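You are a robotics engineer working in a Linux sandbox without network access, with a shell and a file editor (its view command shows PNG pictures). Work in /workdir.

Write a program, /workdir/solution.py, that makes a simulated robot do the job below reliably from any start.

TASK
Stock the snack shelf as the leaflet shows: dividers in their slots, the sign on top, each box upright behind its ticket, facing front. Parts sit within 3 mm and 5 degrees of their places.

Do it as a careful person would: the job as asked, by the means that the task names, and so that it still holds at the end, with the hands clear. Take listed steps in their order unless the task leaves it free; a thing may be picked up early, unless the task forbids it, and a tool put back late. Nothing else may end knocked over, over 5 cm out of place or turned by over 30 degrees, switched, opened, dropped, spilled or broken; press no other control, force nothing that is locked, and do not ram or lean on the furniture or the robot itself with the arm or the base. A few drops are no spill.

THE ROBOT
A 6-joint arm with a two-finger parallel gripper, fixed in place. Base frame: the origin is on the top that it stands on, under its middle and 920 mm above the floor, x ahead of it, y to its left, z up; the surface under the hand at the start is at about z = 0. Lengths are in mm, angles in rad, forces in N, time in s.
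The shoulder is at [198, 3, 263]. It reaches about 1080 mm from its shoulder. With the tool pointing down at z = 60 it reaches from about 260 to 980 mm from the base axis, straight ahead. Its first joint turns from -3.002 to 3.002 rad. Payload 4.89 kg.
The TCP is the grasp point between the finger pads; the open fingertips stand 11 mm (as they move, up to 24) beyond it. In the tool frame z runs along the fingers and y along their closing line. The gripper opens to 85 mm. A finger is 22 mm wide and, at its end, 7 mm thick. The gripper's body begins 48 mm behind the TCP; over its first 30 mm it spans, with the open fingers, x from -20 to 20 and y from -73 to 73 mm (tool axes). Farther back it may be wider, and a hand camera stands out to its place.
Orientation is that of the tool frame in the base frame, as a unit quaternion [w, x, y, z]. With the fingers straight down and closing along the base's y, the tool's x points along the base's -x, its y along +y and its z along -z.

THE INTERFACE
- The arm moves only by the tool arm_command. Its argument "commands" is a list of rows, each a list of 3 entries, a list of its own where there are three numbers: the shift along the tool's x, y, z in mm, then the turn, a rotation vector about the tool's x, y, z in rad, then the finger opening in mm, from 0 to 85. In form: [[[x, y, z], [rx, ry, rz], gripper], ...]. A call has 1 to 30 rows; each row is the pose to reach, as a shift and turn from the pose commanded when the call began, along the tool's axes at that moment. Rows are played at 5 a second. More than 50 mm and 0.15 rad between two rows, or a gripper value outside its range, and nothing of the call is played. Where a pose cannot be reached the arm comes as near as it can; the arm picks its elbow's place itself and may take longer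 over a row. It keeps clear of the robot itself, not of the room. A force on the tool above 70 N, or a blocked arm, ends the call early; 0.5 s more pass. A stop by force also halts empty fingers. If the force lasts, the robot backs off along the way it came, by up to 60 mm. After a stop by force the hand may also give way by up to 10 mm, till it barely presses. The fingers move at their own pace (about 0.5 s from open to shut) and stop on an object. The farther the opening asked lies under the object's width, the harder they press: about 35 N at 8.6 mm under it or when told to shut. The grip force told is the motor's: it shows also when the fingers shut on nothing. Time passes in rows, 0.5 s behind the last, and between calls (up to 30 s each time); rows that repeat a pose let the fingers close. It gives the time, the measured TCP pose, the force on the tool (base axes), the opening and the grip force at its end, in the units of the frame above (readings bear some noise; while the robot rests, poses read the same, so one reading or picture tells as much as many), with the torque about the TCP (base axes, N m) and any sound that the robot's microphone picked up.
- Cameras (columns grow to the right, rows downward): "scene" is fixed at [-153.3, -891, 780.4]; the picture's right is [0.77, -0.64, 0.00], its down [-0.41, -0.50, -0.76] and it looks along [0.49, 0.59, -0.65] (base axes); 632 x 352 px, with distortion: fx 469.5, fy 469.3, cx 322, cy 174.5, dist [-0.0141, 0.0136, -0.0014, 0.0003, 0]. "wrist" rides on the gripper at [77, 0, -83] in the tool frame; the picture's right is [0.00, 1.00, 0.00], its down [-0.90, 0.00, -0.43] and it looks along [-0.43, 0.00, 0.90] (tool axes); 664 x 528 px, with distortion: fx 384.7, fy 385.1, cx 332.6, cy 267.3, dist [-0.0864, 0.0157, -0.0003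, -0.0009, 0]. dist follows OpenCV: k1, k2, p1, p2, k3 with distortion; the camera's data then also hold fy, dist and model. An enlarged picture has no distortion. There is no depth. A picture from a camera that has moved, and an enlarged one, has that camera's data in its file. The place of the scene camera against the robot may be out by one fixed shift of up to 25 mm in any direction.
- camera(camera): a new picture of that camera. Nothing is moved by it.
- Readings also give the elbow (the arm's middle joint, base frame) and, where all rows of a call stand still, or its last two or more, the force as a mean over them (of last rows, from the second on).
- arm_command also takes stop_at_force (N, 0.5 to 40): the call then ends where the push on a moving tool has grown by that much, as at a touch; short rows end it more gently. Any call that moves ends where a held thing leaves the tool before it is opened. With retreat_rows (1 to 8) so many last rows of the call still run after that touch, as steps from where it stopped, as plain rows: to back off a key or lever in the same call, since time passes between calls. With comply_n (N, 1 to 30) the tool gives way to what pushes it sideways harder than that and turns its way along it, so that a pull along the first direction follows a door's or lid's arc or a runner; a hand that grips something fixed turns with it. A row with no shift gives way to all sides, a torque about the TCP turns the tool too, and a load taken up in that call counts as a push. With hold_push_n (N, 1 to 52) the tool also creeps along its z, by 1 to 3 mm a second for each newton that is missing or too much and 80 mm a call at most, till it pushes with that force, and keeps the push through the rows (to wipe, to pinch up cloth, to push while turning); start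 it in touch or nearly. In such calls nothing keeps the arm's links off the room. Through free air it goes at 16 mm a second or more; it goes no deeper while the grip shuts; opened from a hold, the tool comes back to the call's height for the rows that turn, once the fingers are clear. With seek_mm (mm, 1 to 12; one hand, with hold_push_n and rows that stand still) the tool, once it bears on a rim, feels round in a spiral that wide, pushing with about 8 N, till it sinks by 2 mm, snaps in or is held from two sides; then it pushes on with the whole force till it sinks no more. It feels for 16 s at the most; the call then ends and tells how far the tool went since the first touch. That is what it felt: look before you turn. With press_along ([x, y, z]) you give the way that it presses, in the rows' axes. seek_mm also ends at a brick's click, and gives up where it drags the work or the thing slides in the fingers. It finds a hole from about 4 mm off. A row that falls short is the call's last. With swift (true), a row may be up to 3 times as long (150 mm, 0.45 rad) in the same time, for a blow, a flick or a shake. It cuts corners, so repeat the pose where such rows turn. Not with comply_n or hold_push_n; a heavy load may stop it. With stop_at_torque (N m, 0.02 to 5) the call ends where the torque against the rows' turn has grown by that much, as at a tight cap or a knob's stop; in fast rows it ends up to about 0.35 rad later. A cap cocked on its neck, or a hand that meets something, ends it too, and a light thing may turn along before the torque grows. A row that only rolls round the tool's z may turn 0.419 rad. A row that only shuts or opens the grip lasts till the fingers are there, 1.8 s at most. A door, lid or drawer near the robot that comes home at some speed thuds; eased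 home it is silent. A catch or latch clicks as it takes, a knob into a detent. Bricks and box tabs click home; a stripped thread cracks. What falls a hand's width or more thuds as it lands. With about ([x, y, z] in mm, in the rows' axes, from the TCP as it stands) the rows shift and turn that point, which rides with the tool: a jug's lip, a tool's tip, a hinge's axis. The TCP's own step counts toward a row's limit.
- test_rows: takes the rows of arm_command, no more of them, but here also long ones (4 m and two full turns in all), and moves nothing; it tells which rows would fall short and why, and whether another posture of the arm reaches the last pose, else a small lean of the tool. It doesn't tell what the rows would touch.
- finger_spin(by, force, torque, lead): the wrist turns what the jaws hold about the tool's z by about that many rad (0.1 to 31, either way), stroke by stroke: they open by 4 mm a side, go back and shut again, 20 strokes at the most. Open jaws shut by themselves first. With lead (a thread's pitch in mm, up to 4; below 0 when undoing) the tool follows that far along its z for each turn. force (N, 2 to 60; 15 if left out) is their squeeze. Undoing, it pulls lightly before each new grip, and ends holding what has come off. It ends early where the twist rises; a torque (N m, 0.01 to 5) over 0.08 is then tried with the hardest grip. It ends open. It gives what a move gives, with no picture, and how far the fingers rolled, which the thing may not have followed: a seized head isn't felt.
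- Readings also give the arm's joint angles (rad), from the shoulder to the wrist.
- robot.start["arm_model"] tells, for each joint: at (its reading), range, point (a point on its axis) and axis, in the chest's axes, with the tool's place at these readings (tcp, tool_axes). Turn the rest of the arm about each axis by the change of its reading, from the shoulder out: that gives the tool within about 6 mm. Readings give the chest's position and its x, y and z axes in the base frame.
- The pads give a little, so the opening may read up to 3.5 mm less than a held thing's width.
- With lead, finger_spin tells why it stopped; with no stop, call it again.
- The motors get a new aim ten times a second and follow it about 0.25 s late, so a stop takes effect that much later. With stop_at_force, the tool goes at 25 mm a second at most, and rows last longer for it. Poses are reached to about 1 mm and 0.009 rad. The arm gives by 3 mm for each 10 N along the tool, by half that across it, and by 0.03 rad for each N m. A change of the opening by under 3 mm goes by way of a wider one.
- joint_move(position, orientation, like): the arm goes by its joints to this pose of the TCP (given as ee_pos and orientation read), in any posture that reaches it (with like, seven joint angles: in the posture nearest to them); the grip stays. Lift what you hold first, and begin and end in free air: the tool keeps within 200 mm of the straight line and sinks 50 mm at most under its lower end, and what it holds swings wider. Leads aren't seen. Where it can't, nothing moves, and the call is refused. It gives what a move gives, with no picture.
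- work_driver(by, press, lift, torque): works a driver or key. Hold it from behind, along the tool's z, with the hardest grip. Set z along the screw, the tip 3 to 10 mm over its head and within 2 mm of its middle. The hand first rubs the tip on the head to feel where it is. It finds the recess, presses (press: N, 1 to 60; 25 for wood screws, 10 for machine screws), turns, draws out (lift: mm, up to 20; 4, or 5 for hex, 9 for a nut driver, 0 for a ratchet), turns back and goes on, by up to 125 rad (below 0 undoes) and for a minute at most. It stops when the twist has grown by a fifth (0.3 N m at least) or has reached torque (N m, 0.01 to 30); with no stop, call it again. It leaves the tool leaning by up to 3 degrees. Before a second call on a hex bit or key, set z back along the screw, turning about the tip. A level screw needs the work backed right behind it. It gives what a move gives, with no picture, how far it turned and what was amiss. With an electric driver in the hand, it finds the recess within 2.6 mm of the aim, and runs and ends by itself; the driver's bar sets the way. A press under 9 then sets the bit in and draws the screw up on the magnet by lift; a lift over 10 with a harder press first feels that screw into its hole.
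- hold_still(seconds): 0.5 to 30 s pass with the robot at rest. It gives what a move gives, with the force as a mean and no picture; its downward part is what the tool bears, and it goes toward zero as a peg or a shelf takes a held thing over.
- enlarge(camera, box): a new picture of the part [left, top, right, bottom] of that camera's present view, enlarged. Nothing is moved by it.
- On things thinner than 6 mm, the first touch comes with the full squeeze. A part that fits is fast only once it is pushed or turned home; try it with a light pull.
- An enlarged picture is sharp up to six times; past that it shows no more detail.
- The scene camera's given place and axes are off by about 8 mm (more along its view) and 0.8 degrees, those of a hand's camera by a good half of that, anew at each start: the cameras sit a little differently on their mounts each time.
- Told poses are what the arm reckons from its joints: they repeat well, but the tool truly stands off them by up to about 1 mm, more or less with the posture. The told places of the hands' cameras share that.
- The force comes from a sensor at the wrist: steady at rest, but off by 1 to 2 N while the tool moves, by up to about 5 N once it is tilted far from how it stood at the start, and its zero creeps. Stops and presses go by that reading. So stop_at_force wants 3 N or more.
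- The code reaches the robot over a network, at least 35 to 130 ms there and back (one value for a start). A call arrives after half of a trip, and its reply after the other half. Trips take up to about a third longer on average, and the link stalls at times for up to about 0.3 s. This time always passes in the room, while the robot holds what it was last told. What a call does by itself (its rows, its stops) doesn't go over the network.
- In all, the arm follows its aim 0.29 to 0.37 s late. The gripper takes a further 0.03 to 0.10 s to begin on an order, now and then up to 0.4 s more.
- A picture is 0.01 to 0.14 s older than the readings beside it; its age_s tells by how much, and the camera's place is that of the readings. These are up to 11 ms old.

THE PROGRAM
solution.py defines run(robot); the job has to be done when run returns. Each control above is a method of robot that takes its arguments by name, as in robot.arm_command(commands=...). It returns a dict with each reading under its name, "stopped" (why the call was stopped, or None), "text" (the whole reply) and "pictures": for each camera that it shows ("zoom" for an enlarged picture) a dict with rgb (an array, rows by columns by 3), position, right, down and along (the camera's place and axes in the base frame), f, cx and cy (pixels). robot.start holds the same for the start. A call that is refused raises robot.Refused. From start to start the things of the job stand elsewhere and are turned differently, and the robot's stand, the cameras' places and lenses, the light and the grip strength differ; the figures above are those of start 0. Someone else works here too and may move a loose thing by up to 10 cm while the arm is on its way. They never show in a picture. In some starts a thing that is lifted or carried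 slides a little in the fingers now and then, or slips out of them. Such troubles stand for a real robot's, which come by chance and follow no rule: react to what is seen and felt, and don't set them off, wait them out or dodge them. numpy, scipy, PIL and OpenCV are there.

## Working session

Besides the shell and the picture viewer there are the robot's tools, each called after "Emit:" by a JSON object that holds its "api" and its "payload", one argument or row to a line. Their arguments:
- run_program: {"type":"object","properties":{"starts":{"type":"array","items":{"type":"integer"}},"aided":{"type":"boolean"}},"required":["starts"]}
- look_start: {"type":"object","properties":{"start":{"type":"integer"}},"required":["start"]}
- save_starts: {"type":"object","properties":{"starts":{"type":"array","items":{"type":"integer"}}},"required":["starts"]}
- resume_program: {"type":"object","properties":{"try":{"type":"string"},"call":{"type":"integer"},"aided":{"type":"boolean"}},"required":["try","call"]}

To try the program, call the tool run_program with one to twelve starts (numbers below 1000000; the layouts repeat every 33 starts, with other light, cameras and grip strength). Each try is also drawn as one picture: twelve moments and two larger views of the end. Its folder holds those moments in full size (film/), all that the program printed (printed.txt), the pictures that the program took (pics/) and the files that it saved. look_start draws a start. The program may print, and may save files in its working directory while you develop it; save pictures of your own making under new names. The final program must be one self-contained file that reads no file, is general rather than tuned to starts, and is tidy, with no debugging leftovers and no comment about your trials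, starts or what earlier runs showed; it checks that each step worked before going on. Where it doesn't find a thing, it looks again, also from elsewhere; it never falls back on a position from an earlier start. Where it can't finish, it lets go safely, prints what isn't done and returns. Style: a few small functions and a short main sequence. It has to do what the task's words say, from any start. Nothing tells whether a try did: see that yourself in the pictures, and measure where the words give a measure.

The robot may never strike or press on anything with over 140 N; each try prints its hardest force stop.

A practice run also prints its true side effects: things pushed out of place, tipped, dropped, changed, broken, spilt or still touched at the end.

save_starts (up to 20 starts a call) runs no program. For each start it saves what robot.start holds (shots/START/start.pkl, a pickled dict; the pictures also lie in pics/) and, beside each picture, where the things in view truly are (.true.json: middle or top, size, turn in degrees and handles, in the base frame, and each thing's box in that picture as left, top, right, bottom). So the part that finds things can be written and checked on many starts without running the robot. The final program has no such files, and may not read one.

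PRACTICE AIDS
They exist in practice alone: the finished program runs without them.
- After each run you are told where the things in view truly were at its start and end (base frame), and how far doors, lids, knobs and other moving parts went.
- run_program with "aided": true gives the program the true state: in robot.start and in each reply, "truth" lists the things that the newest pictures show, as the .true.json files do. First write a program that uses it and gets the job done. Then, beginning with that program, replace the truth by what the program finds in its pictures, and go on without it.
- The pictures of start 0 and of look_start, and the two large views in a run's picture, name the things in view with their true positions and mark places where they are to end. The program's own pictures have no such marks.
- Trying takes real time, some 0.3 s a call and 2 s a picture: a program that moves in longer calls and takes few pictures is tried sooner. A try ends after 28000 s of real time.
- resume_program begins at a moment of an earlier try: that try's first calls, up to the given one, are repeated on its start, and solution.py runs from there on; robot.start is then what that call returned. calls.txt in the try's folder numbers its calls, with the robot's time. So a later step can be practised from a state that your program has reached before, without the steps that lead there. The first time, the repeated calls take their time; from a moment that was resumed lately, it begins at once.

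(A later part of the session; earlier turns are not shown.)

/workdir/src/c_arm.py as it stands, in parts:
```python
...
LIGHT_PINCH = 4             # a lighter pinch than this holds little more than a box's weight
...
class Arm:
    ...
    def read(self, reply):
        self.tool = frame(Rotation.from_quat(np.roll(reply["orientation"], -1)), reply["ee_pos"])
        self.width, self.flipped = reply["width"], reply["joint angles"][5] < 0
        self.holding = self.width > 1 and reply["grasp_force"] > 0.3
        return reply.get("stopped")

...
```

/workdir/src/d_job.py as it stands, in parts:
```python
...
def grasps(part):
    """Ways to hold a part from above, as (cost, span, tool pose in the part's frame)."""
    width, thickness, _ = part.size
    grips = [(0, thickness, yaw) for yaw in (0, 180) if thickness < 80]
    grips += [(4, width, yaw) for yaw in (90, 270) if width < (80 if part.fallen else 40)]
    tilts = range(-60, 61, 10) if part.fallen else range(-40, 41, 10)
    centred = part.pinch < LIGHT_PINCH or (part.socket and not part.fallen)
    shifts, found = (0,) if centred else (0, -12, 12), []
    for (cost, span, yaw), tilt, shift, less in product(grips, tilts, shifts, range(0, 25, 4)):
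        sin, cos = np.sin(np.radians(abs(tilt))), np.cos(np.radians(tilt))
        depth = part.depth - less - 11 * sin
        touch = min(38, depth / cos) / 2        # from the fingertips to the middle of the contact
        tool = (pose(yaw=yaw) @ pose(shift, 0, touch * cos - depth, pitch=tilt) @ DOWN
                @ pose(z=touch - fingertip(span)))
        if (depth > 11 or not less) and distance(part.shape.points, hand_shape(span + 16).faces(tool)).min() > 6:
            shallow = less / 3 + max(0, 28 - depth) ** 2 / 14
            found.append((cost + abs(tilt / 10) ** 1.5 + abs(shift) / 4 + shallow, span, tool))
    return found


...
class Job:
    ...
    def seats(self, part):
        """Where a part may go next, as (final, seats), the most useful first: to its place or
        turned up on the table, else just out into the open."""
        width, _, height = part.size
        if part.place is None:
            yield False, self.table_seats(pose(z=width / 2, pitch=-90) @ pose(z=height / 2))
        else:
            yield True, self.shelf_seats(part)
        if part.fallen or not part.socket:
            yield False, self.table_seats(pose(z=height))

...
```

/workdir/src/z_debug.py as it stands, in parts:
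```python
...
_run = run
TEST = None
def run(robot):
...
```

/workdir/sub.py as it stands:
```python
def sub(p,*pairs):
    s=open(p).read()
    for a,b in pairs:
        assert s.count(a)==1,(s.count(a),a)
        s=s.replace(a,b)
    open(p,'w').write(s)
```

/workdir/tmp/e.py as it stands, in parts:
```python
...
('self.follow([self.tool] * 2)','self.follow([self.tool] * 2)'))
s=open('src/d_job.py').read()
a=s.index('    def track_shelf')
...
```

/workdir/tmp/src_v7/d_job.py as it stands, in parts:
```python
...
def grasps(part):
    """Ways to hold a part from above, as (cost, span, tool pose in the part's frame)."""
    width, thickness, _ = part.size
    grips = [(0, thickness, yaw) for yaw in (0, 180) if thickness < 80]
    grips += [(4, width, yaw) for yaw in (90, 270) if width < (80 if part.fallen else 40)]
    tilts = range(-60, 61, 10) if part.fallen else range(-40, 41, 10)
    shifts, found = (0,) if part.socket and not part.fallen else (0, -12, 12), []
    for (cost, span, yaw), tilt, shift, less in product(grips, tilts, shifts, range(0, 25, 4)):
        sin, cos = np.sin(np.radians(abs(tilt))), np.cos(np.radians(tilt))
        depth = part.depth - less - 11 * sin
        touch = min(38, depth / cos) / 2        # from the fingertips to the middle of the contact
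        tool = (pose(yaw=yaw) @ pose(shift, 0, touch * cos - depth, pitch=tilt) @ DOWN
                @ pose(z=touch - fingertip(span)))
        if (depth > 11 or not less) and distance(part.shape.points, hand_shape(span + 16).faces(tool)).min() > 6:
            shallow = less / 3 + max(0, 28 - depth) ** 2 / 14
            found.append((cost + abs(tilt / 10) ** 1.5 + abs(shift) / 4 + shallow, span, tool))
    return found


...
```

```bash
cd /workdir && python3 - <<'E'
from sub import sub
sub('src/d_job.py',
 ('''    centred = part.pinch < LIGHT_PINCH or (part.socket and not part.fallen)
    shifts, found = (0,) if centred else (0, -12, 12), []
''','''    shifts, found = (0,) if part.socket and not part.fallen else (0, -12, 12), []
'''),
 ('''            found.append((cost + abs(tilt / 10) ** 1.5 + abs(shift) / 4 + shallow, span, tool))
''','''            off_centre = abs(shift) / min(part.pinch, LIGHT_PINCH)
            found.append((cost + abs(tilt / 10) ** 1.5 + off_centre + shallow, span, tool))
'''),
 ('''        if part.fallen or not part.socket:
            yield''','''        if part.fallen or not (part.socket or min(norm(self.spots - part.at[:2, 3], axis=1)) < 15):
            yield'''))
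E
./build.sh
for x in "020_start0 almond" "022_start15 mint" "022_start16 almond" "031_start35 wafer"; do set -- $x; echo $1; awk '/left the tool/ && !/ n=3 /{f=1} f' runs/$1/log.txt | grep "TRUTH $2\|TROUBLE\|seek found" | cut -c1-130 | head -6; done; ls runs | sed 's/_.*//' | uniq -c | tr '\n' ' '; grep -l "^TEST" runs/*/log.txt | tr '\n' ' '
```

```text
1350 solution.py
020_start0
!! TROUBLE almonds stopped in row 25: the held thing left the tool; the commanded pose is now the measured one
      TRUTH almond box [359.0, -577.0, 63.0] -90.0 -> [457.0, -160.0, 15.0] 9.0 90
!! TROUBLE gummies the grasp missed
!! TROUBLE fig rolls the grasp missed
!! TROUBLE almonds stopped in row 13: the force on the tool changed by as much as was asked; the commanded pose now lies on the ro
!! TROUBLE gummies the grasp missed
022_start15
022_start16
      TRUTH almond box [309.0, -133.0, 125.0] -82.0 -> [484.0, -72.0, 34.0] -82.0 0
!! TROUBLE almonds stopped in row 13: the force on the tool changed by as much as was asked; the commanded pose now lies on the ro
!! TROUBLE almonds stopped in row 12: the force on the tool changed by as much as was asked; the commanded pose now lies on the ro
031_start35
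!! TROUBLE wafers stopped in row 8: the held thing left the tool; the commanded pose is now the measured one
      TRUTH wafer box [369.0, 490.0, 52.0] -38.0 -> [376.0, 486.0, 52.0] -34.0 0
  seek found (66, 30, 96) (375.3 486.4 100.6 | -33.4)
      TRUTH wafer box [376.0, 486.0, 52.0] -34.0 -> [371.0, 110.0, 260.0] -90.0 9
      TRUTH wafer box [371.0, 110.0, 260.0] -90.0 -> [371.0, 109.0, 128.0] -91.0 9
      TRUTH wafer box [371.0, 109.0, 128.0] -91.0 -> [379.0, 109.0, 126.0] -91.0 0
      1 002       1 004       1 005       1 006       1 007       1 008      12 009       1 010       1 011       1 012       3 013       2 014       1 015       1 016       2 017       8 018       1 019       4 020       8 022       8 023       8 024       1 025       1 026       1 027       1 028       1 029       1 030       8 031       1 032       1 033       1 034       1 035       1 036       1 037       1 038       1 039       1 040       1 041       1 042       1 043       1 044       1 045       1 046       8 047       2 048       1 049       1 050       4 051       3 052       1 053       1 054       1 055       1 056       1 057       1 058       1 059       2 060       6 061 runs/024_start11/log.txt runs/024_start13/log.txt runs/024_start24/log.txt runs/024_start29/log.txt runs/024_start3/log.txt runs/024_start5/log.txt runs/024_start7/log.txt runs/024_start9/log.txt 
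```

```bash
cd /workdir && sed -i 's/^TEST = None/TEST = "boxes"/' src/z_debug.py && ./build.sh
```

```text
1350 solution.py
```

Emit:
{"api": "run_program", "payload": {
  "starts": [104,105,106,107],
  "aided": true
}}

```text
start 104: the program ran to its end; ended at 545 s after 516 calls; force stops 0; side effects: none; picture: runs/062_start104/film.png
truly, at the start (base frame, mm): stepped snack shelf middle [369.0, -13.0, 56.0], turned -89.0 degrees; gummy box middle [316.0, 429.0, 34.0], turned -91.0 degrees; shelf divider middle [311.0, 355.0, 30.0], turned -93.0 degrees; mint box middle [380.0, 300.0, 39.0], turned -92.0 degrees; shelf divider middle [310.0, 325.0, 30.0], turned -93.0 degrees; toffee box middle [452.0, 296.0, 37.0], turned -91.0 degrees; shelf divider middle [277.0, -348.0, 30.0], turned -92.0 degrees; fig roll box middle [351.0, -300.0, 41.0], turned -95.0 degrees; shelf divider middle [278.0, -318.0, 30.0], turned -92.0 degrees; almond box middle [339.0, -425.0, 38.0], turned -122.0 degrees; pretzel box middle [459.0, 409.0, 54.0], turned -94.0 degrees; shelf divider middle [308.0, 295.0, 30.0], turned -93.0 degrees; wafer box middle [406.0, 417.0, 52.0], turned 88.0 degrees; shelf divider middle [306.0, 265.0, 30.0], turned -93.0 degrees; cocoa box middle [419.0, -417.0, 56.0], turned -90.0 degrees; shelf divider middle [280.0, -288.0, 30.0], turned -92.0 degrees
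truly, at the end (base frame, mm): stepped snack shelf middle [369.0, -13.0, 56.0], turned -89.0 degrees; gummy box middle [316.0, 429.0, 34.0], turned -91.0 degrees; shelf divider middle [311.0, 355.0, 30.0], turned -93.0 degrees; mint box middle [380.0, 300.0, 39.0], turned -92.0 degrees; shelf divider middle [310.0, 325.0, 30.0], turned -93.0 degrees; toffee box middle [452.0, 296.0, 37.0], turned -91.0 degrees; shelf divider middle [277.0, -349.0, 30.0], turned -92.0 degrees; fig roll box middle [351.0, -300.0, 41.0], turned -95.0 degrees; almond box middle [341.0, -279.0, 112.0], turned -101.0 degrees; pretzel box middle [459.0, 409.0, 54.0], turned -94.0 degrees; shelf divider middle [308.0, 295.0, 30.0], turned -93.0 degrees; wafer box middle [406.0, 417.0, 52.0], turned 88.0 degrees; shelf divider middle [306.0, 265.0, 30.0], turned -93.0 degrees; cocoa box middle [391.0, -23.0, 130.0], turned -90.0 degrees; oat box middle [276.0, -281.0, 67.0], turned -92.0 degrees; cheese bite box middle [423.0, -303.0, 54.0], turned -93.0 degrees
cocoa: dropped on purpose
oats: dropped on purpose
oats: it was not found
oats: it was not found
oats: it was not found
almonds: dropped on purpose
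almonds: it was not found
almonds: stopped in row 11: the force on the tool changed by as much as was asked; the commanded pose now lies on the row's line, as far along as the tool got
almonds: stopped in row 10: the force on the tool changed by as much as was asked; the commanded pose now lies on the row's line, as far along as the tool got
Not done: ['back divider 1', 'back divider 2', 'back divider 3', 'back divider 4', 'front divider 1', 'front divider 2', 'front divider 3', 'front divider 4', 'sign', 'pretzels', 'wafers', 'oats', 'cheese bites', 'gummies', 'mints', 'toffee', 'fig rolls', 'almonds']

start 105: the program ran to its end; ended at 407 s after 230 calls; force stops 0; side effects: none; picture: runs/062_start105/film.png
truly, at the start (base frame, mm): stepped snack shelf middle [360.0, 30.0, 56.0], turned -98.0 degrees; gummy box middle [257.0, 468.0, 34.0], turned -65.0 degrees; shelf divider middle [264.0, 402.0, 30.0], turned -95.0 degrees; mint box middle [332.0, 345.0, 39.0], turned -94.0 degrees; shelf divider middle [262.0, 372.0, 30.0], turned -95.0 degrees; toffee box middle [404.0, 339.0, 37.0], turned -93.0 degrees; shelf divider middle [285.0, -340.0, 30.0], turned -88.0 degrees; fig roll box middle [355.0, -287.0, 41.0], turned -91.0 degrees; shelf divider middle [284.0, -310.0, 30.0], turned -88.0 degrees; almond box middle [360.0, -400.0, 38.0], turned -87.0 degrees; pretzel box middle [413.0, 452.0, 54.0], turned -96.0 degrees; shelf divider middle [259.0, 342.0, 30.0], turned -95.0 degrees; wafer box middle [341.0, 458.0, 52.0], turned -98.0 degrees; shelf divider middle [257.0, 312.0, 30.0], turned -95.0 degrees; cocoa box middle [432.0, -398.0, 56.0], turned -86.0 degrees; shelf divider middle [283.0, -280.0, 30.0], turned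 -88.0 degrees
truly, at the end (base frame, mm): stepped snack shelf middle [360.0, 30.0, 56.0], turned -98.0 degrees; mint box middle [332.0, 345.0, 39.0], turned -94.0 degrees; toffee box middle [404.0, 339.0, 37.0], turned -93.0 degrees; shelf divider middle [285.0, -340.0, 30.0], turned -88.0 degrees; fig roll box middle [355.0, -287.0, 41.0], turned -91.0 degrees; shelf divider middle [284.0, -310.0, 30.0], turned -88.0 degrees; almond box middle [360.0, -401.0, 38.0], turned -87.0 degrees; pretzel box middle [413.0, 452.0, 54.0], turned -96.0 degrees; wafer box middle [333.0, 358.0, 89.0], turned -94.0 degrees; cocoa box middle [432.0, -398.0, 56.0], turned -86.0 degrees; shelf divider middle [283.0, -280.0, 30.0], turned -88.0 degrees; oat box middle [428.0, -193.0, 52.0], turned -141.0 degrees; shelf divider middle [282.0, -250.0, 30.0], turned -88.0 degrees; cheese bite box middle [427.0, -284.0, 54.0], turned -89.0 degrees; header sign middle [468.0, 390.0, 77.0], turned -95.0 degrees; snack shelf leaflet middle [581.0, -363.0, 133.0], turned -90.0 degrees
wafers: dropped on purpose
wafers: stopped in row 13: the force on the tool changed by as much as was asked; the commanded pose now lies on the row's line, as far along as the tool got
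oats: the arm fell short
oats: dropped on purpose
wafers: stopped in row 13: the force on the tool changed by as much as was asked; the commanded pose now lies on the row's line, as far along as the tool got
wafers: stopped in row 13: the force on the tool changed by as much as was asked; the commanded pose now lies on the row's line, as far along as the tool got
oats: stopped in row 14: the force on the tool changed by as much as was asked; the commanded pose now lies on the row's line, as far along as the tool got
oats: stopped in row 14: the force on the tool changed by as much as was asked; the commanded pose now lies on the row's line, as far along as the tool got
toffee: there is no way to take it
toffee: there is no way to take it
toffee: there is no way to take it
toffee: there is no way to take it
Not done: ['back divider 1', 'back divider 2', 'back divider 3', 'back divider 4', 'front divider 1', 'front divider 2', 'front divider 3', 'front divider 4', 'sign', 'pretzels', 'wafers', 'cocoa', 'oats', 'cheese bites', 'gummies', 'mints', 'toffee', 'fig rolls', 'almonds']

start 106: the program ran to its end; ended at 460 s after 319 calls; force stops 0; side effects: none; picture: runs/062_start106/film.png
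truly, at the start (base frame, mm): stepped snack shelf middle [380.0, 34.0, 56.0], turned -91.0 degrees; gummy box middle [311.0, 484.0, 34.0], turned -94.0 degrees; shelf divider middle [304.0, 411.0, 30.0], turned -96.0 degrees; mint box middle [371.0, 353.0, 39.0], turned -95.0 degrees; shelf divider middle [301.0, 381.0, 30.0], turned -96.0 degrees; toffee box middle [443.0, 346.0, 37.0], turned -94.0 degrees; shelf divider middle [287.0, -347.0, 30.0], turned -86.0 degrees; fig roll box middle [355.0, -291.0, 41.0], turned -89.0 degrees; shelf divider middle [285.0, -317.0, 30.0], turned -86.0 degrees; almond box middle [363.0, -404.0, 38.0], turned -85.0 degrees; pretzel box middle [454.0, 460.0, 54.0], turned -97.0 degrees; shelf divider middle [298.0, 351.0, 30.0], turned -96.0 degrees; wafer box middle [382.0, 467.0, 52.0], turned -99.0 degrees; shelf divider middle [295.0, 321.0, 30.0], turned -96.0 degrees; cocoa box middle [435.0, -399.0, 56.0], turned -84.0 degrees; shelf divider middle [283.0, -287.0, 30.0], turned -86.0 degrees
truly, at the end (base frame, mm): stepped snack shelf middle [380.0, 34.0, 56.0], turned -91.0 degrees; gummy box middle [311.0, 484.0, 34.0], turned -94.0 degrees; shelf divider middle [287.0, -347.0, 30.0], turned -86.0 degrees; fig roll box middle [322.0, -36.0, 59.0], turned -91.0 degrees; shelf divider middle [285.0, -317.0, 30.0], turned -86.0 degrees; almond box middle [363.0, -404.0, 38.0], turned -85.0 degrees; wafer box middle [270.0, 166.0, 34.0], turned -91.0 degrees; shelf divider middle [295.0, 321.0, 30.0], turned -96.0 degrees; cocoa box middle [435.0, -399.0, 56.0], turned -84.0 degrees; shelf divider middle [283.0, -287.0, 30.0], turned -86.0 degrees; oat box middle [399.0, -48.0, 124.0], turned -90.0 degrees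; shelf divider middle [280.0, -257.0, 30.0], turned -86.0 degrees; cheese bite box middle [427.0, -285.0, 54.0], turned -87.0 degrees; header sign middle [508.0, 397.0, 77.0], turned -96.0 degrees; can of tuna middle [167.0, -145.0, 19.0], turned -90.0 degrees; snack bar middle [150.0, 50.0, 11.0], turned -85.0 degrees
wafers: dropped on purpose
wafers: it was not found
oats: dropped on purpose
wafers: stopped in row 16: the arm was blocked; the commanded pose is now the measured one
wafers: stopped in row 16: the arm was blocked (forearm on something outside); the commanded pose is now the measured one
fig rolls: dropped on purpose
Not done: ['back divider 1', 'back divider 2', 'back divider 3', 'back divider 4', 'front divider 1', 'front divider 2', 'front divider 3', 'front divider 4', 'sign', 'pretzels', 'wafers', 'cocoa', 'cheese bites', 'gummies', 'mints', 'toffee', 'almonds']

start 107: the program ran to its end; ended at 580 s after 336 calls; force stops 0; side effects: none; picture: runs/062_start107/film.png
truly, at the start (base frame, mm): stepped snack shelf middle [372.0, 35.0, 56.0], turned -96.0 degrees; gummy box middle [286.0, 460.0, 34.0], turned -84.0 degrees; shelf divider middle [291.0, 386.0, 30.0], turned -86.0 degrees; mint box middle [367.0, 340.0, 39.0], turned -85.0 degrees; shelf divider middle [294.0, 356.0, 30.0], turned -86.0 degrees; toffee box middle [439.0, 346.0, 37.0], turned -84.0 degrees; shelf divider middle [288.0, -334.0, 30.0], turned -92.0 degrees; fig roll box middle [362.0, -286.0, 41.0], turned -95.0 degrees; shelf divider middle [290.0, -304.0, 30.0], turned -92.0 degrees; almond box middle [358.0, -400.0, 38.0], turned -91.0 degrees; pretzel box middle [431.0, 459.0, 54.0], turned -87.0 degrees; shelf divider middle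 [296.0, 326.0, 30.0], turned -86.0 degrees; wafer box middle [359.0, 454.0, 52.0], turned -89.0 degrees; shelf divider middle [298.0, 296.0, 30.0], turned -86.0 degrees; cocoa box middle [430.0, -402.0, 56.0], turned -90.0 degrees; shelf divider middle [291.0, -274.0, 30.0], turned -92.0 degrees
truly, at the end (base frame, mm): stepped snack shelf middle [372.0, 35.0, 56.0], turned -96.0 degrees; gummy box middle [286.0, 460.0, 34.0], turned -84.0 degrees; shelf divider middle [291.0, 386.0, 30.0], turned -86.0 degrees; mint box middle [367.0, 340.0, 39.0], turned -85.0 degrees; shelf divider middle [294.0, 356.0, 30.0], turned -86.0 degrees; toffee box middle [439.0, 346.0, 37.0], turned -84.0 degrees; shelf divider middle [288.0, -334.0, 30.0], turned -92.0 degrees; fig roll box middle [362.0, -286.0, 41.0], turned -95.0 degrees; shelf divider middle [290.0, -304.0, 30.0], turned -92.0 degrees; almond box middle [238.0, -136.0, 33.0], turned -94.0 degrees; pretzel box middle [431.0, 459.0, 54.0], turned -87.0 degrees; shelf divider middle [296.0, 326.0, 30.0], turned -86.0 degrees; wafer box middle [359.0, 454.0, 52.0], turned -89.0 degrees; shelf divider middle [298.0, 296.0, 30.0], turned -86.0 degrees; cocoa box middle [427.0, -107.0, 44.0], turned 174.0 degrees; shelf divider middle [291.0, -274.0, 30.0], turned -92.0 degrees
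cocoa: dropped on purpose
cocoa: stopped in row 14: the force on the tool changed by as much as was asked; the commanded pose now lies on the row's line, as far along as the tool got
cocoa: stopped in row 14: the force on the tool changed by as much as was asked; the commanded pose now lies on the row's line, as far along as the tool got
cocoa: stopped in row 13: the force on the tool changed by as much as was asked; the commanded pose now lies on the row's line, as far along as the tool got
toffee: there is no way to take it
toffee: there is no way to take it
almonds: dropped on purpose
almonds: stopped in row 3: the force on the tool changed by as much as was asked; the commanded pose now lies on the row's line, as far along as the tool got
toffee: there is no way to take it
toffee: there is no way to take it
almonds: it is not where it was seen
almonds: it was not found
Not done: ['back divider 1', 'back divider 2', 'back divider 3', 'back divider 4', 'front divider 1', 'front divider 2', 'front divider 3', 'front divider 4', 'sign', 'pretzels', 'wafers', 'cocoa', 'oats', 'cheese bites', 'gummies', 'mints', 'toffee', 'fig rolls', 'almonds']
```

```bash
cd /workdir; for s in 104 105 106 107; do echo "## $s"; grep "DROPPING\|TROUBLE\|seek found\|cands\|^==\| plan " runs/062_start$s/log.txt | sed -e 's/stopped in row \([0-9]*\): the force on the tool changed.*/TOUCH \1/' -e 's/  */ /g' | cut -c1-150 | awk '!/cands r [0-9]*$/' | head -42; done; ls runs/062_start105/film
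```

```text
## 104
== cocoa (417.9 -416.7 107.9 | -90.3) real 150 cpu 53
 plan flip False cost 0.2 span 30 lean 0 tilt 0 tip [ -0. 0. -40.] final True at (417.9 -416.7 107.9 | -90.3)
 DROPPING at (418.4 -414.6 231.9 | -90.5)
!! TROUBLE cocoa dropped on purpose
== cocoa None real 193 cpu 54
 cands r 220 1.08 (72, 30, 104) (418.5 -415.2 108.4 | -92.6) t1; 0.86 (72, 30, 104) (418.3 -415.6 107.6 | -93.1) t0; 0.86 (72, 30, 104) (418.3 -415.6 
 cands r 40 1.07 (72, 30, 104) (417.9 -415.2 107.6 | -93.1) t0; 0.87 (72, 30, 104) (417.8 -415.4 106.9 | 86.9) t0; 0.87 (72, 30, 104) (417.8 -415.4 10
 seek found (72, 30, 104) (417.9 -415.2 107.6 | -93.1)
 plan flip False cost 0.1 span 30 lean 0 tilt 0 tip [ 0. 0. -40.] final True at (417.9 -415.2 107.6 | -93.1)
== oats (274.0 -422.4 95.8 | -90.2) real 279 cpu 67
 plan flip False cost 0.2 span 30 lean 0 tilt 0 tip [ 0. 0. -40.] final True at (274.0 -422.4 95.8 | -90.2)
 DROPPING at (340.2 -328.5 254.3 | -90.0)
!! TROUBLE oats dropped on purpose
== oats None real 301 cpu 68
 cands r 220 0.44 (54, 30, 92) (189.6 -476.3 94.9 | 90.8) t0;
!! TROUBLE oats it was not found
== oats None real 371 cpu 80
 cands r 220 0.49 (54, 30, 92) (190.2 -476.7 93.6 | 92.8) t1;
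!! TROUBLE oats it was not found
== oats None real 442 cpu 91
 cands r 220 0.45 (54, 30, 92) (189.9 -476.4 96.2 | 92.5) t0;
!! TROUBLE oats it was not found
== almonds (338.5 -424.8 71.9 | -122.0) real 512 cpu 103
 plan flip False cost 0.7 span 30 lean 3 tilt 0 tip [ -0. 0. -40.] final True at (338.5 -424.8 71.9 | -122.0)
 DROPPING at (340.3 -272.5 209.2 | -103.5)
!! TROUBLE almonds dropped on purpose
== almonds None real 538 cpu 103
 cands r 220 0.78 (72, 30, 68) (188.6 -487.3 66.8 | -87.5) t2; 0.67 (68, 30, 72) (188.9 -484.8 70.7 | 92.9) t2; 0.60 (72, 30, 68) (188.1 -487.6 67.6 |
 cands r 40 0.49 (72, 30, 68) (188.9 -485.8 70.7 | 93.1) t1; 0.49 (72, 30, 68) (188.9 -485.8 70.7 | -86.9) t1; 0.48 (72, 30, 68) (189.3 -485.5 70.5 | 
 cands r 40 0.50 (68, 30, 72) (188.9 -483.8 71.0 | 93.1) t2; 0.48 (72, 30, 68) (189.0 -486.0 70.5 | -86.7) t1; 0.48 (72, 30, 68) (189.0 -486.0 70.5 | 
 cands r 750 0.48 (72, 30, 68) (543.8 -564.9 72.5 | -92.7) t8; 0.47 (72, 30, 68) (543.8 -565.0 72.5 | 87.2) t8;
 cands r 40 0.39 (72, 30, 68) (542.4 -559.6 73.9 | 88.2) t3; 0.39 (72, 30, 68) (542.4 -559.5 73.9 | -91.9) t3; 0.34 (72, 30, 68) (542.3 -585.8 74.6 | 
 cands r 40 0.40 (72, 30, 68) (542.4 -560.1 73.8 | -91.6) t3; 0.40 (72, 30, 68) (542.4 -560.1 73.8 | 88.4) t3; 0.35 (72, 30, 68) (556.7 -524.8 71.1 | 
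!! TROUBLE almonds it was not found
== almonds None real 661 cpu 121
 cands r 220 0.74 (72, 30, 68) (188.7 -486.9 67.1 | -87.5) t2; 0.66 (68, 30, 72) (188.9 -484.6 70.6 | 92.8) t2; 0.59 (68, 30, 72) (188.9 -484.6 70.6 |
 cands r 40 0.49 (72, 30, 68) (188.9 -485.7 71.3 | -86.9) t1; 0.49 (72, 30, 68) (188.9 -485.7 71.3 | 93.1) t1; 0.49 (72, 30, 68) (189.1 -485.4 70.8 | 
 cands r 40 0.48 (72, 30, 68) (189.0 -486.0 71.2 | 93.4) t1; 0.48 (72, 30, 68) (189.0 -486.0 71.2 | -86.6) t1; 0.46 (72, 30, 68) (188.8 -485.5 71.4 | 
 cands r 750 0.58 (72, 30, 68) (491.7 -547.8 65.5 | -90.3) t10; 0.50 (72, 30, 68) (491.7 -547.8 65.5 | 89.7) t10; 0.48 (72, 30, 68) (543.4 -564.6 74.0
 cands r 40 0.56 (72, 30, 68) (499.1 -555.0 71.4 | -90.2) t3; 0.45 (72, 30, 68) (528.0 -556.2 73.0 | 88.5) t2; 0.38 (72, 30, 68) (528.3 -579.7 69.1 | 
 seek found (72, 30, 68) (499.1 -555.0 71.4 | -90.2)
 plan flip False cost 0.6 span 30 lean 3 tilt 0 tip [ -0. 0. -40.] final True at (499.1 -555.0 71.4 | -90.2)
## 105
== wafers (342.9 458.4 100.2 | -98.3) real 156 cpu 53
 plan flip False cost 0.9 span 30 lean 0 tilt 0 tip [ -0. 0. -40.] final True at (342.9 458.4 100.2 | -98.3)
 DROPPING at (388.9 355.7 256.4 | -97.7)
!! TROUBLE wafers dropped on purpose
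== wafers None real 204 cpu 55
 cands r 220 0.56 (66, 30, 96) (366.3 354.7 104.3 | 86.4) t1; 0.56 (66, 30, 96) (366.3 354.8 104.3 | -93.5) t1; 0.52 (66, 30, 96) (368.8 354.1 104.9 |
 cands r 40 0.57 (66, 30, 96) (366.2 354.9 104.0 | -93.6) t1; 0.57 (66, 30, 96) (366.2 355.0 104.0 | 86.4) t1; 0.55 (66, 30, 96) (368.7 354.6 104.3 | 
 seek found (66, 30, 96) (366.2 354.9 104.0 | -93.6)
 plan flip False cost 33.0 span 30 lean 90 tilt 50 tip [ -9.3 0. -15.6] final False at (366.2 354.9 104.0 | -93.6)
!! TROUBLE wafers TOUCH 13
== oats (289.3 -415.3 96.1 | -86.8) real 268 cpu 69
 plan flip False cost 0.2 span 30 lean 0 tilt 0 tip [ 0. 0. -40.] final True at (289.3 -415.3 96.1 | -86.8)
!! TROUBLE oats the arm fell short
== oats (289.3 -415.3 96.1 | -86.8) real 275 cpu 69
 plan flip False cost 0.2 span 30 lean 0 tilt 0 tip [ 0. 0. -40.] final True at (289.3 -415.3 96.1 | -86.8)
 DROPPING at (382.6 -181.4 252.4 | -93.3)
!! TROUBLE oats dropped on purpose
== wafers None real 299 cpu 70
 cands r 220 0.58 (66, 30, 96) (366.8 355.3 104.5 | 86.6) t1; 0.57 (66, 30, 96) (366.8 355.3 104.6 | -93.3) t1; 0.53 (66, 30, 96) (369.3 354.8 105.1 |
 cands r 40 0.56 (66, 30, 96) (366.3 355.4 104.5 | 85.9) t1; 0.56 (66, 30, 96) (366.3 355.4 104.4 | -94.1) t1; 0.55 (66, 30, 96) (368.9 355.0 104.8 | 
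 seek found (66, 30, 96) (366.3 355.4 104.5 | 85.9)
 plan flip False cost 33.8 span 30 lean 90 tilt 50 tip [ -9.3 0. -15.6] final False at (366.3 355.4 104.5 | 85.9)
!! TROUBLE wafers TOUCH 13
== wafers None real 358 cpu 81
 cands r 220 0.56 (66, 30, 96) (367.2 355.2 104.0 | 87.0) t2; 0.56 (66, 30, 96) (367.2 355.2 104.0 | -93.1) t2; 0.52 (66, 30, 96) (369.4 354.5 104.5 |
 cands r 40 0.57 (66, 30, 96) (366.6 355.4 104.2 | -93.7) t1; 0.56 (66, 30, 96) (366.6 355.4 104.2 | 86.3) t1; 0.54 (66, 30, 96) (369.1 355.0 104.4 | 
 seek found (66, 30, 96) (366.6 355.4 104.2 | -93.7)
 plan flip False cost 33.5 span 30 lean 90 tilt 50 tip [ -9.3 0. -15.6] final False at (366.6 355.4 104.2 | -93.7)
!! TROUBLE wafers TOUCH 13
== oats None real 415 cpu 93
 cands r 220 0.57 (54, 30, 92) (429.1 -186.6 96.2 | -154.4) t4; 0.53 (54, 30, 92) (430.3 -188.7 97.7 | 29.3) t5; 0.47 (54, 30, 92) (430.2 -187.9 94.1 
 cands r 40 0.65 (54, 30, 92) (430.0 -186.6 97.2 | -149.7) t3; 0.50 (54, 30, 92) (430.6 -188.6 94.5 | -149.7) t2; 0.50 (54, 30, 92) (430.6 -188.7 94.5
 seek found (54, 30, 92) (430.0 -186.6 97.2 | -149.7)
 plan flip False cost 7.2 span 30 lean 0 tilt 10 tip [ -8.7 0. -38.1] final True at (430.0 -186.6 97.2 | -149.7)
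!! TROUBLE oats TOUCH 14
== oats (428.5 -187.8 97.1 | -151.7) real 469 cpu 101
 plan flip False cost 8.3 span 30 lean 0 tilt 10 tip [ -8.7 0. -38.1] final True at (428.5 -187.8 97.1 | -151.7)
!! TROUBLE oats TOUCH 14
== toffee (404.9 338.8 70.2 | -94.9) real 480 cpu 103
!! TROUBLE toffee there is no way to take it
== toffee (404.9 338.8 70.2 | -94.9) real 511 cpu 121
!! TROUBLE toffee there is no way to take it
## 106
== wafers (380.9 465.3 100.3 | -99.7) real 151 cpu 53
 plan flip False cost 0.9 span 30 lean 0 tilt 0 tip [ -0. 0. -40.] final True at (380.9 465.3 100.3 | -99.7)
 DROPPING at (416.2 158.5 256.0 | -92.8)
!! TROUBLE wafers dropped on purpose
== wafers None real 200 cpu 54
!! TROUBLE wafers it was not found
== oats (291.6 -420.6 96.1 | -83.9) real 259 cpu 65
 plan flip False cost 0.2 span 30 lean 0 tilt 0 tip [ 0. 0. -40.] final True at (291.6 -420.6 96.1 | -83.9)
 DROPPING at (292.0 -420.6 219.3 | -82.6)
!! TROUBLE oats dropped on purpose
== oats None real 286 cpu 66
 cands r 220 0.86 (54, 30, 92) (291.8 -420.2 97.0 | -83.6) t1; 0.68 (54, 30, 92) (291.9 -420.5 97.0 | -82.7) t1; 0.68 (54, 30, 92) (291.9 -420.5 97.0 
 cands r 40 0.97 (54, 30, 92) (291.7 -420.2 96.3 | -82.7) t0; 0.79 (54, 30, 92) (291.6 -420.0 96.1 | -82.8) t0; 0.78 (54, 30, 92) (291.6 -420.0 96.0 |
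 seek found (54, 30, 92) (291.7 -420.2 96.3 | -82.7)
 plan flip False cost 0.2 span 30 lean 0 tilt 0 tip [ 0. 0. -40.] final True at (291.7 -420.2 96.3 | -82.7)
== wafers None real 361 cpu 75
 cands r 220 0.55 (96, 30, 66) (292.6 174.4 71.7 | -93.6) t4; 0.39 (96, 30, 66) (292.6 174.6 71.9 | 86.5) t4;
 cands r 40 0.61 (96, 30, 66) (292.9 181.0 65.2 | -92.0) t2; 0.41 (66, 30, 96) (296.8 156.2 94.3 | 93.3) t6; 0.41 (66, 30, 96) (296.8 156.2 94.2 | -86
 seek found (96, 30, 66) (292.9 181.0 65.2 | -92.0)
 plan flip True cost 44.3 span 30 lean 90 tilt 60 tip [-12.5 0. -14.5] final False at (292.9 181.0 65.2 | -92.0)
!! TROUBLE wafers stopped in row 16: the arm was blocked; the commanded pose is now the measured one
== wafers None real 439 cpu 98
 cands r 220 0.52 (96, 30, 66) (291.8 179.0 70.0 | -92.4) t6; 0.35 (96, 30, 66) (291.0 179.1 70.6 | 89.4) t7;
 cands r 40 0.54 (96, 30, 66) (292.7 181.1 65.8 | -93.4) t6; 0.34 (96, 30, 66) (292.7 181.1 65.7 | 86.6) t6; 0.33 (96, 30, 66) (292.7 165.1 67.2 | -91
 seek found (96, 30, 66) (292.7 181.1 65.8 | -93.4)
 plan flip True cost 45.1 span 30 lean 90 tilt 60 tip [-12.5 0. -14.5] final False at (292.7 181.1 65.8 | -93.4)
!! TROUBLE wafers stopped in row 16: the arm was blocked (forearm on something outside); the commanded pose is now the measured one
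== fig rolls (354.1 -290.4 78.4 | -88.8) real 523 cpu 118
 plan flip True cost 13.0 span 30 lean 7 tilt 0 tip [ 0. 0. -32.] final True at (354.1 -290.4 78.4 | -88.8)
 DROPPING at (354.2 -290.8 215.8 | -87.6)
!! TROUBLE fig rolls dropped on purpose
== fig rolls None real 550 cpu 121
 cands r 220 0.90 (88, 30, 74) (353.5 -291.0 79.7 | -87.3) t1; 0.75 (88, 30, 74) (353.3 -291.1 79.4 | -87.8) t1; 0.75 (88, 30, 74) (353.3 -291.1 79.4 
 cands r 40 1.03 (88, 30, 74) (353.0 -290.8 78.8 | -87.3) t0; 0.85 (88, 30, 74) (353.0 -290.6 78.8 | -87.6) t0; 0.85 (88, 30, 74) (353.0 -290.6 78.7 |
 seek found (88, 30, 74) (353.0 -290.8 78.8 | -87.3)
 plan flip True cost 11.6 span 30 lean 7 tilt 0 tip [ -0. 0. -32.] final True at (353.0 -290.8 78.8 | -87.3)
## 107
== cocoa (429.8 -401.5 108.2 | -89.4) real 153 cpu 53
 plan flip False cost 0.2 span 30 lean 0 tilt 0 tip [ 0. 0. -40.] final True at (429.8 -401.5 108.2 | -89.4)
 DROPPING at (433.2 -57.0 265.5 | -94.9)
!! TROUBLE cocoa dropped on purpose
== cocoa None real 198 cpu 54
 cands r 220 0.85 (104, 30, 72) (425.8 -107.6 79.6 | 84.9) t0; 0.82 (104, 30, 72) (425.8 -107.6 79.6 | -95.1) t0; 0.40 (72, 30, 104) (420.6 -98.2 109.
 cands r 40 0.90 (104, 30, 72) (426.2 -106.4 78.4 | -95.2) t1; 0.87 (104, 30, 72) (426.2 -106.4 78.5 | 84.8) t1; 0.38 (72, 30, 104) (418.2 -124.8 108.
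 seek found (104, 30, 72) (426.2 -106.4 78.4 | -95.2)
 plan flip False cost 24.8 span 30 lean 0 tilt 0 tip [ 0. 0. -16.] final False at (426.2 -106.4 78.4 | -95.2)
!! TROUBLE cocoa TOUCH 14
== cocoa None real 290 cpu 83
 cands r 220 0.83 (104, 30, 72) (426.0 -107.5 79.9 | 84.9) t0; 0.82 (104, 30, 72) (426.0 -107.5 79.9 | -95.1) t0; 0.40 (72, 30, 104) (420.7 -97.7 108.
 cands r 40 0.92 (104, 30, 72) (426.3 -106.0 78.5 | -95.3) t1; 0.89 (104, 30, 72) (426.3 -106.1 78.5 | 84.7) t1;
 seek found (104, 30, 72) (426.3 -106.0 78.5 | -95.3)
 plan flip False cost 24.7 span 30 lean 0 tilt 0 tip [ 0. 0. -16.] final False at (426.3 -106.0 78.5 | -95.3)
!! TROUBLE cocoa TOUCH 14
== cocoa None real 370 cpu 108
 cands r 220 0.82 (104, 30, 72) (425.9 -107.3 80.0 | -95.1) t0; 0.81 (104, 30, 72) (425.9 -107.2 80.0 | 84.9) t0; 0.45 (72, 30, 104) (418.4 -98.5 116.
 cands r 40 0.95 (104, 30, 72) (426.1 -106.0 78.6 | 84.5) t1; 0.93 (104, 30, 72) (426.1 -106.0 78.6 | -95.5) t1;
 seek found (104, 30, 72) (426.1 -106.0 78.6 | 84.5)
 plan flip False cost 24.8 span 30 lean 0 tilt 0 tip [ 0. 0. -16.] final False at (426.1 -106.0 78.6 | 84.5)
!! TROUBLE cocoa TOUCH 13
== toffee (437.6 345.9 70.1 | -86.2) real 445 cpu 134
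!! TROUBLE toffee there is no way to take it
== toffee (437.6 345.9 70.1 | -86.2) real 472 cpu 151
!! TROUBLE toffee there is no way to take it
== almonds (357.7 -399.3 72.1 | -91.5) real 502 cpu 168
 plan flip False cost 10.4 span 30 lean 0 tilt 10 tip [ -2.7 0. -30.1] final True at (357.7 -399.3 72.1 | -91.5)
 DROPPING at (295.8 -152.6 207.9 | -96.1)
!! TROUBLE almonds dropped on purpose
== almonds None real 531 cpu 170
 cands r 220 0.60 (68, 72, 30) (239.0 -135.4 35.3 | -1.4) t17; 0.57 (68, 30, 72) (427.4 -88.6 80.4 | -95.5) t0; 0.57 (68, 72, 30) (517.7 -335.6 29.1 |
 cands r 40 0.70 (68, 72, 30) (234.5 -136.6 31.0 | 1.2) t8; 0.64 (68, 72, 30) (242.2 -136.5 36.7 | 0.3) t3; 0.55 (68, 72, 30) (234.5 -136.7 31.0 | -17
 seek found (68, 72, 30) (234.5 -136.6 31.0 | 1.2)
 plan flip True cost 2.1 span 72 lean 0 tilt 0 tip [ 0. 0. -29.] final False at (234.5 -136.6 31.0 | 1.2)
!! TROUBLE almonds TOUCH 3
== toffee (437.6 345.9 70.1 | -86.2) real 604 cpu 182
!! TROUBLE toffee there is no way to take it
== toffee (437.6 345.9 70.1 | -86.2) real 632 cpu 200
!! TROUBLE toffee there is no way to take it
== almonds None real 660 cpu 218
 cands r 220 0.59 (68, 72, 30) (518.3 -335.6 26.3 | 177.9) t16; 0.58 (72, 30, 68) (427.0 -89.9 77.9 | 84.8) t2; 0.57 (68, 30, 72) (427.4 -88.4 79.3 | 
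00_0s.png
01_18s.png
02_39s.png
03_87s.png
04_105s.png
05_131s.png
06_165s.png
07_196s.png
08_238s.png
09_283s.png
10_348s.png
11_407s.png
```

```bash
cd /workdir && python3 - <<'E'
from PIL import Image
ims=[Image.open(f'runs/062_start{s}/film.png') for s in (104,105,106,107)]
print(ims[0].size)
W,H=ims[0].size
E
```

```text
(1280, 1000)
```

View /workdir/runs/062_start105/film.png

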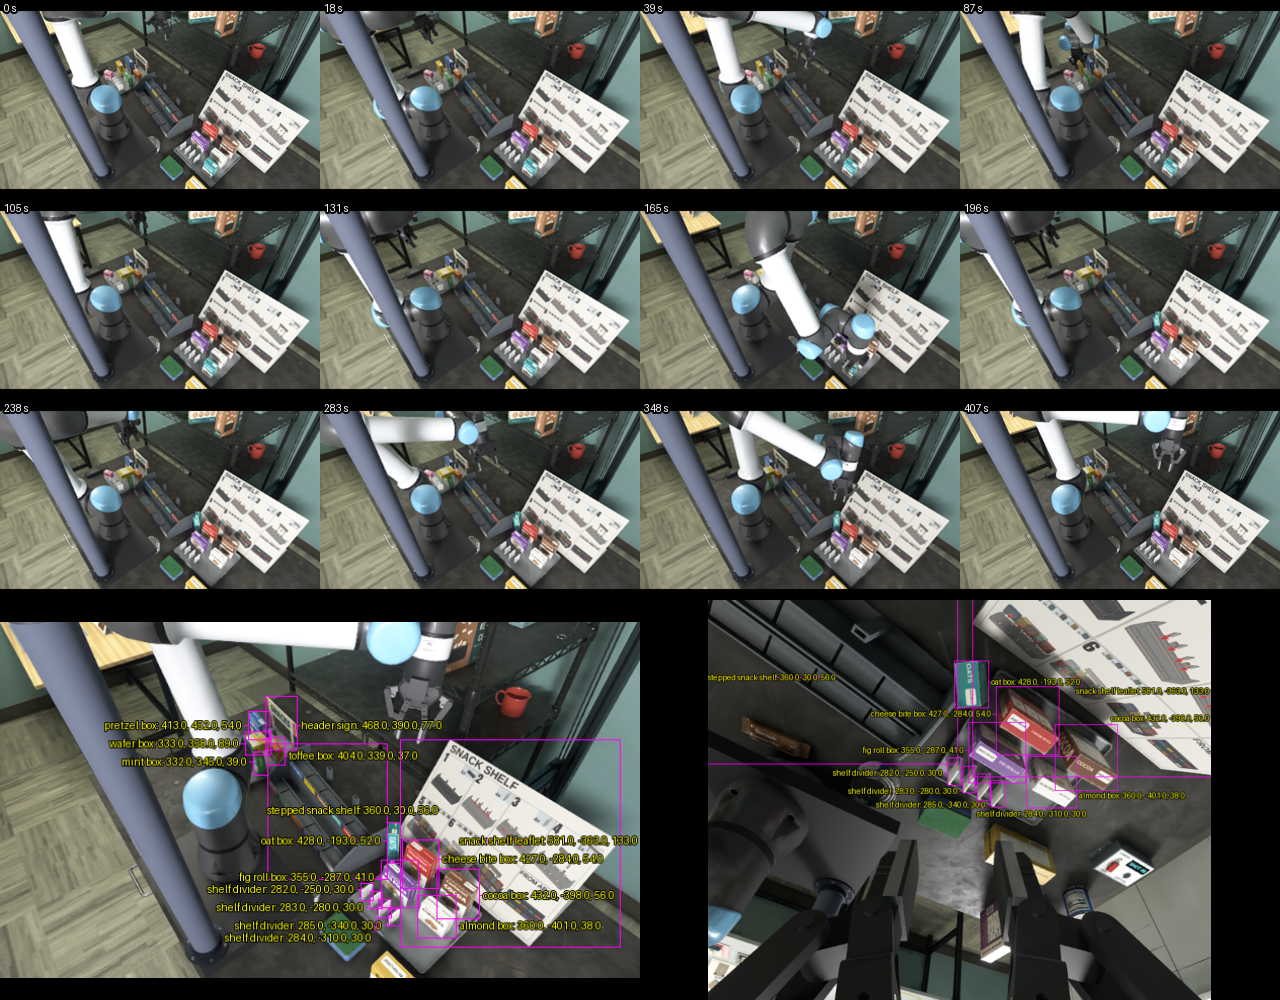

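```bash
cd /workdir && python3 - <<'E'
import re,glob,collections
for f in ['011_start4','018_start12','018_start25','020_start0','022_start15','022_start16','023_start15','023_start23','031_start35']:
    L=open(f'runs/{f}/log.txt').read().split('\n')
    for i,l in enumerate(L):
        if 'left the tool' in l and '#' in l and ' n=3 ' not in l:
            j=max(k for k in range(i) if L[k].startswith('== '))
            print(f,L[j][:30])
            for x in L[j:i+1]:
                if ' plan' in x or 'held truth' in x or 'check_hold' in x: print('    ',x.strip()[:120])
            for x in [x for x in L[j:i+1] if 'arm_c' in x][-3:]: print('    ',x.strip()[:125])
            break
full=[f for f in sorted(glob.glob('runs/*/log.txt')) if len(set(re.findall(r'^== (\w+ ?\w* ?\d?)',open(f).read(),re.M)))>=17]
print(len(full),collections.Counter(f[5:8] for f in full))
E
```

```text
011_start4 == front divider 2 (262.1 284.
     plan flip False lean 0 pick [-4.2  0.  -7.   0.  10.   0. ] at (262.1 284.1 55.7 | -169.0)
     #141 arm_c n=5 t=251 [258.5, 281.9, 93.0] F [0.5, -0.9, -1.0] w 1.5 23.8
     #143 arm_c n=24 t=257 [297.7, 129.0, 176.6] F [-0.1, -0.7, 0.6] w 1.5 24.0
     #144 arm_c n=10 t=259 [295.1, 84.7, 176.0] F [0.1, -1.5, -0.8] w 0.0 22.9 stopped in row 9: the held thing left the tool; the
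018_start12 == sign (452.8 379.8 149.3 | -
     plan flip False lean 0 pick [ 38.3   0.    9.1   0.  -20.    0. ] at (452.8 379.8 149.3 | -99.3)
     #230 arm_c n=3 t=354 [459.2, 417.6, 140.5] F [-0.4, -0.4, 0.1] w 4.0 20.6
     #231 arm_c n=5 t=355 [459.1, 417.3, 165.5] F [0.0, -0.8, -1.7] w 4.0 20.6
     #233 arm_c n=14 t=357 [472.6, 326.6, 257.5] F [-0.6, 0.6, -1.3] w 0.0 19.3 stopped in row 7: the held thing left the tool; th
018_start25 == front divider 4 (298.9 176.
     plan flip True lean 0 pick [  -0.    -0.     2.6   -0.    -0.  -180. ] at (298.9 176.3 55.7 | -6.8)
     held truth - belief [ -1.4   3.7 -22.3] 91.0 9
     fit check_hold [ -1.3 -24.    0. ] match 0.76
     #216 arm_c n=2 t=334 [268.7, -287.4, 108.1] F [0.1, -0.7, 0.2] w 3.7 35.2
     #217 arm_c n=15 t=336 [268.4, -288.2, 93.8] F [0.3, -0.4, 1.4] w 3.7 35.2 stopped in row 8: the force on the tool changed by 
     #218 arm_c n=10 t=346 [270.7, -292.4, 90.3] F [0.2, -0.2, 0.2] w 0.0 32.3 stopped in row 10: the held thing left the tool; th
020_start0 == almonds (358.9 -576.3 72.0 
     plan flip False cost 4.2 span 30 lean 7 tilt 0 tip [  0.   0. -40.] at (358.9 -576.3 72.0 | -90.6)
     held truth - belief [-0.3  0.2 -0.5] -90.0 0
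     fit check_hold [-1.2  1.7  0. ] match 0.62
     #454 arm_c n=3 t=778 [359.4, -576.7, 55.9] F [0.3, 0.2, 1.2] w 28.4 11.5
     #455 arm_c n=5 t=780 [359.3, -576.8, 81.2] F [-0.7, 0.1, -1.0] w 28.4 11.1
     #458 arm_c n=25 t=786 [457.5, -148.2, 192.1] F [0.2, 0.2, 0.6] w 24.8 0.2 stopped in row 25: the held thing left the tool; th
022_start15 == mints (553.0 42.9 70.0 | -9
     plan flip True cost 6.2 span 30 lean 7 tilt 0 tip [ -0.   0. -40.] at (553.0 42.9 70.0 | -91.6)
     held truth - belief [-0.2 -0.3 -0.4] -92.0 0
     fit check_hold [-0.5  1.  -0.5] match 0.63
     held truth - belief [ 0.7 -0.8 -1.4] -92.0 7
     fit check_hold [-0.1 -0.  -0.5] match 0.62
     held truth - belief [-0.3 -0.  -0.6] -92.0 8
     fit check_hold [0.4 0.7 0.5] match 0.60
     held truth - belief [ 0.2 -0.8 -2.1] -92.0 8
     fit check_hold [-0.  -0.3  0. ] match 0.60
     held truth - belief [ 0.2 -0.4 -0.9] -91.0 8
     fit check_hold [0.6 0.3 0.5] match 0.59
     held truth - belief [ 0.8 -0.5 -1.3] -92.0 8
     fit check_hold [-0.1 -0.  -0. ] match 0.62
     held truth - belief [ 0.1 -0.4 -1.4] -92.0 8
     fit check_hold [ 0.4 -0.   0.5] match 0.60
     held truth - belief [ 0.4 -0.1 -1.3] -91.0 8
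     fit check_hold [-0.1 -0.3  0. ] match 0.61
     held truth - belief [ 0.4 -0.3 -1.1] -92.0 8
     fit check_hold [ 0.6 -0.   0.5] match 0.59
     #558 arm_c n=25 t=958 [515.9, -66.7, 226.5] F [-0.5, 0.8, -0.4] w 28.8 7.9
     #559 arm_c n=8 t=962 [553.2, 44.1, 88.9] F [-1.0, 2.2, 15.1] w 25.9 0.8   heard: thud
     #562 arm_c n=8 t=963 [553.2, 43.9, 116.3] F [-0.6, 1.1, 1.9] w 28.3 0.1 stopped in row 3: the held thing left the tool; the c
022_start16 == almonds (352.7 -378.9 72.0 
     plan flip True cost 6.2 span 30 lean 7 tilt 0 tip [  0.   0. -40.] at (352.7 -378.9 72.0 | -87.3)
     held truth - belief [-0.2  0.8 -5. ] -87.0 0
     fit check_hold [-0.4 -5.  -0.5] match 0.28
     held truth - belief [-0.4  1.   0.5] -82.0 7
     fit check_hold [-0.1  0.3  0. ] match 0.50
     held truth - belief [-0.2  0.5 -0.3] -82.0 7
     fit check_hold [ 1.  -0.   1.5] match 0.54
     held truth - belief [-0.2  0.8 -0.9] -82.0 7
     fit check_hold [-0.1 -0.3 -0. ] match 0.57
     held truth - belief [-0.3  0.3 -0. ] -82.0 6
     fit check_hold [1.4 1.  2. ] match 0.66
     held truth - belief [-0.4  0.  -1.1] -82.0 6
     fit check_hold [-0.1 -0.  -0. ] match 0.69
     held truth - belief [-0.2  0.7 -0.4] -81.0 6
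     fit check_hold [1.3 0.3 1.5] match 0.70
     held truth - belief [-1.   1.1 -0.9] -82.0 7
     fit check_hold [-0.1 -0.7  0. ] match 0.72
     held truth - belief [-0.4  0.6 -0.3] -82.0 7
     fit check_hold [0.6 0.6 1.5] match 0.65
     #497 arm_c n=5 t=844 [306.0, -131.3, 185.9] F [-0.1, -0.3, -1.6] w 28.3 9.4
     #499 arm_c n=14 t=847 [306.5, -131.7, 147.0] F [-0.2, -0.6, -2.3] w 28.3 9.0 stopped in row 11: the force on the tool changed
     #502 arm_c n=24 t=852 [531.0, 70.9, 224.5] F [-0.4, -0.4, -1.6] w 24.8 0.0 stopped in row 20: the held thing left the tool; t
023_start15 == back divider 4 (315.8 262.0
     plan flip False cost 4.2 span 4 lean 0 tilt 0 tip [  0.   0. -28.] final True at (315.8 262.0 56.0 | -176.2)
     held truth - belief [  2.8  -0.1 -24.6] 88.0 1
     #154 arm_c n=8 t=283 [366.7, -144.3, 163.9] F [-0.1, -0.8, 2.1] w 1.9 18.2 stopped in row 6: the force on the tool changed by
     #155 arm_c n=10 t=300 [366.8, -141.5, 164.4] F [-2.3, 0.8, 9.7] w 0.0 14.9
     #157 arm_c n=4 t=301 [366.4, -141.4, 176.7] F [-0.6, -0.1, 0.7] w 0.0 20.4 stopped in row 3: the held thing left the tool; th
023_start23 == front divider 2 (271.9 -305
     plan flip True cost 6.2 span 4 lean 0 tilt 0 tip [  0.   0. -28.] final True at (271.9 -305.1 55.9 | -178.4)
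     #161 arm_c n=5 t=256 [272.0, -305.8, 77.0] F [-0.3, 0.2, -0.1] w 4.1 21.2
     #163 arm_c n=25 t=262 [338.3, -25.1, 189.3] F [0.0, -0.8, 0.3] w 4.1 21.1
     #164 arm_c n=8 t=264 [323.2, 36.2, 142.1] F [0.0, 0.1, 0.3] w 0.0 20.4 stopped in row 8: the held thing left the tool; the co
031_start35 == wafers (371.5 491.6 100.0 |
     plan flip False cost 9.4 span 30 lean 9 tilt 0 tip [ -0.   0. -28.] final True at (371.5 491.6 100.0 | -37.9)
     held truth - belief [ 0.6 -1.2 -0.3] -38.0 0
     #297 arm_c n=3 t=550 [368.3, 491.2, 95.5] F [0.4, -0.1, 0.2] w 29.6 3.8
     #299 arm_c n=5 t=552 [367.8, 490.7, 120.4] F [-0.3, 0.1, -1.3] w 29.6 2.6
     #301 arm_c n=19 t=554 [350.9, 437.0, 252.9] F [-0.6, 0.0, 0.0] w 28.5 0.0 stopped in row 8: the held thing left the tool; the
52 Counter({'022': 8, '023': 8, '031': 8, '047': 8, '018': 6, '061': 6, '020': 4, '014': 2, '017': 2})
```

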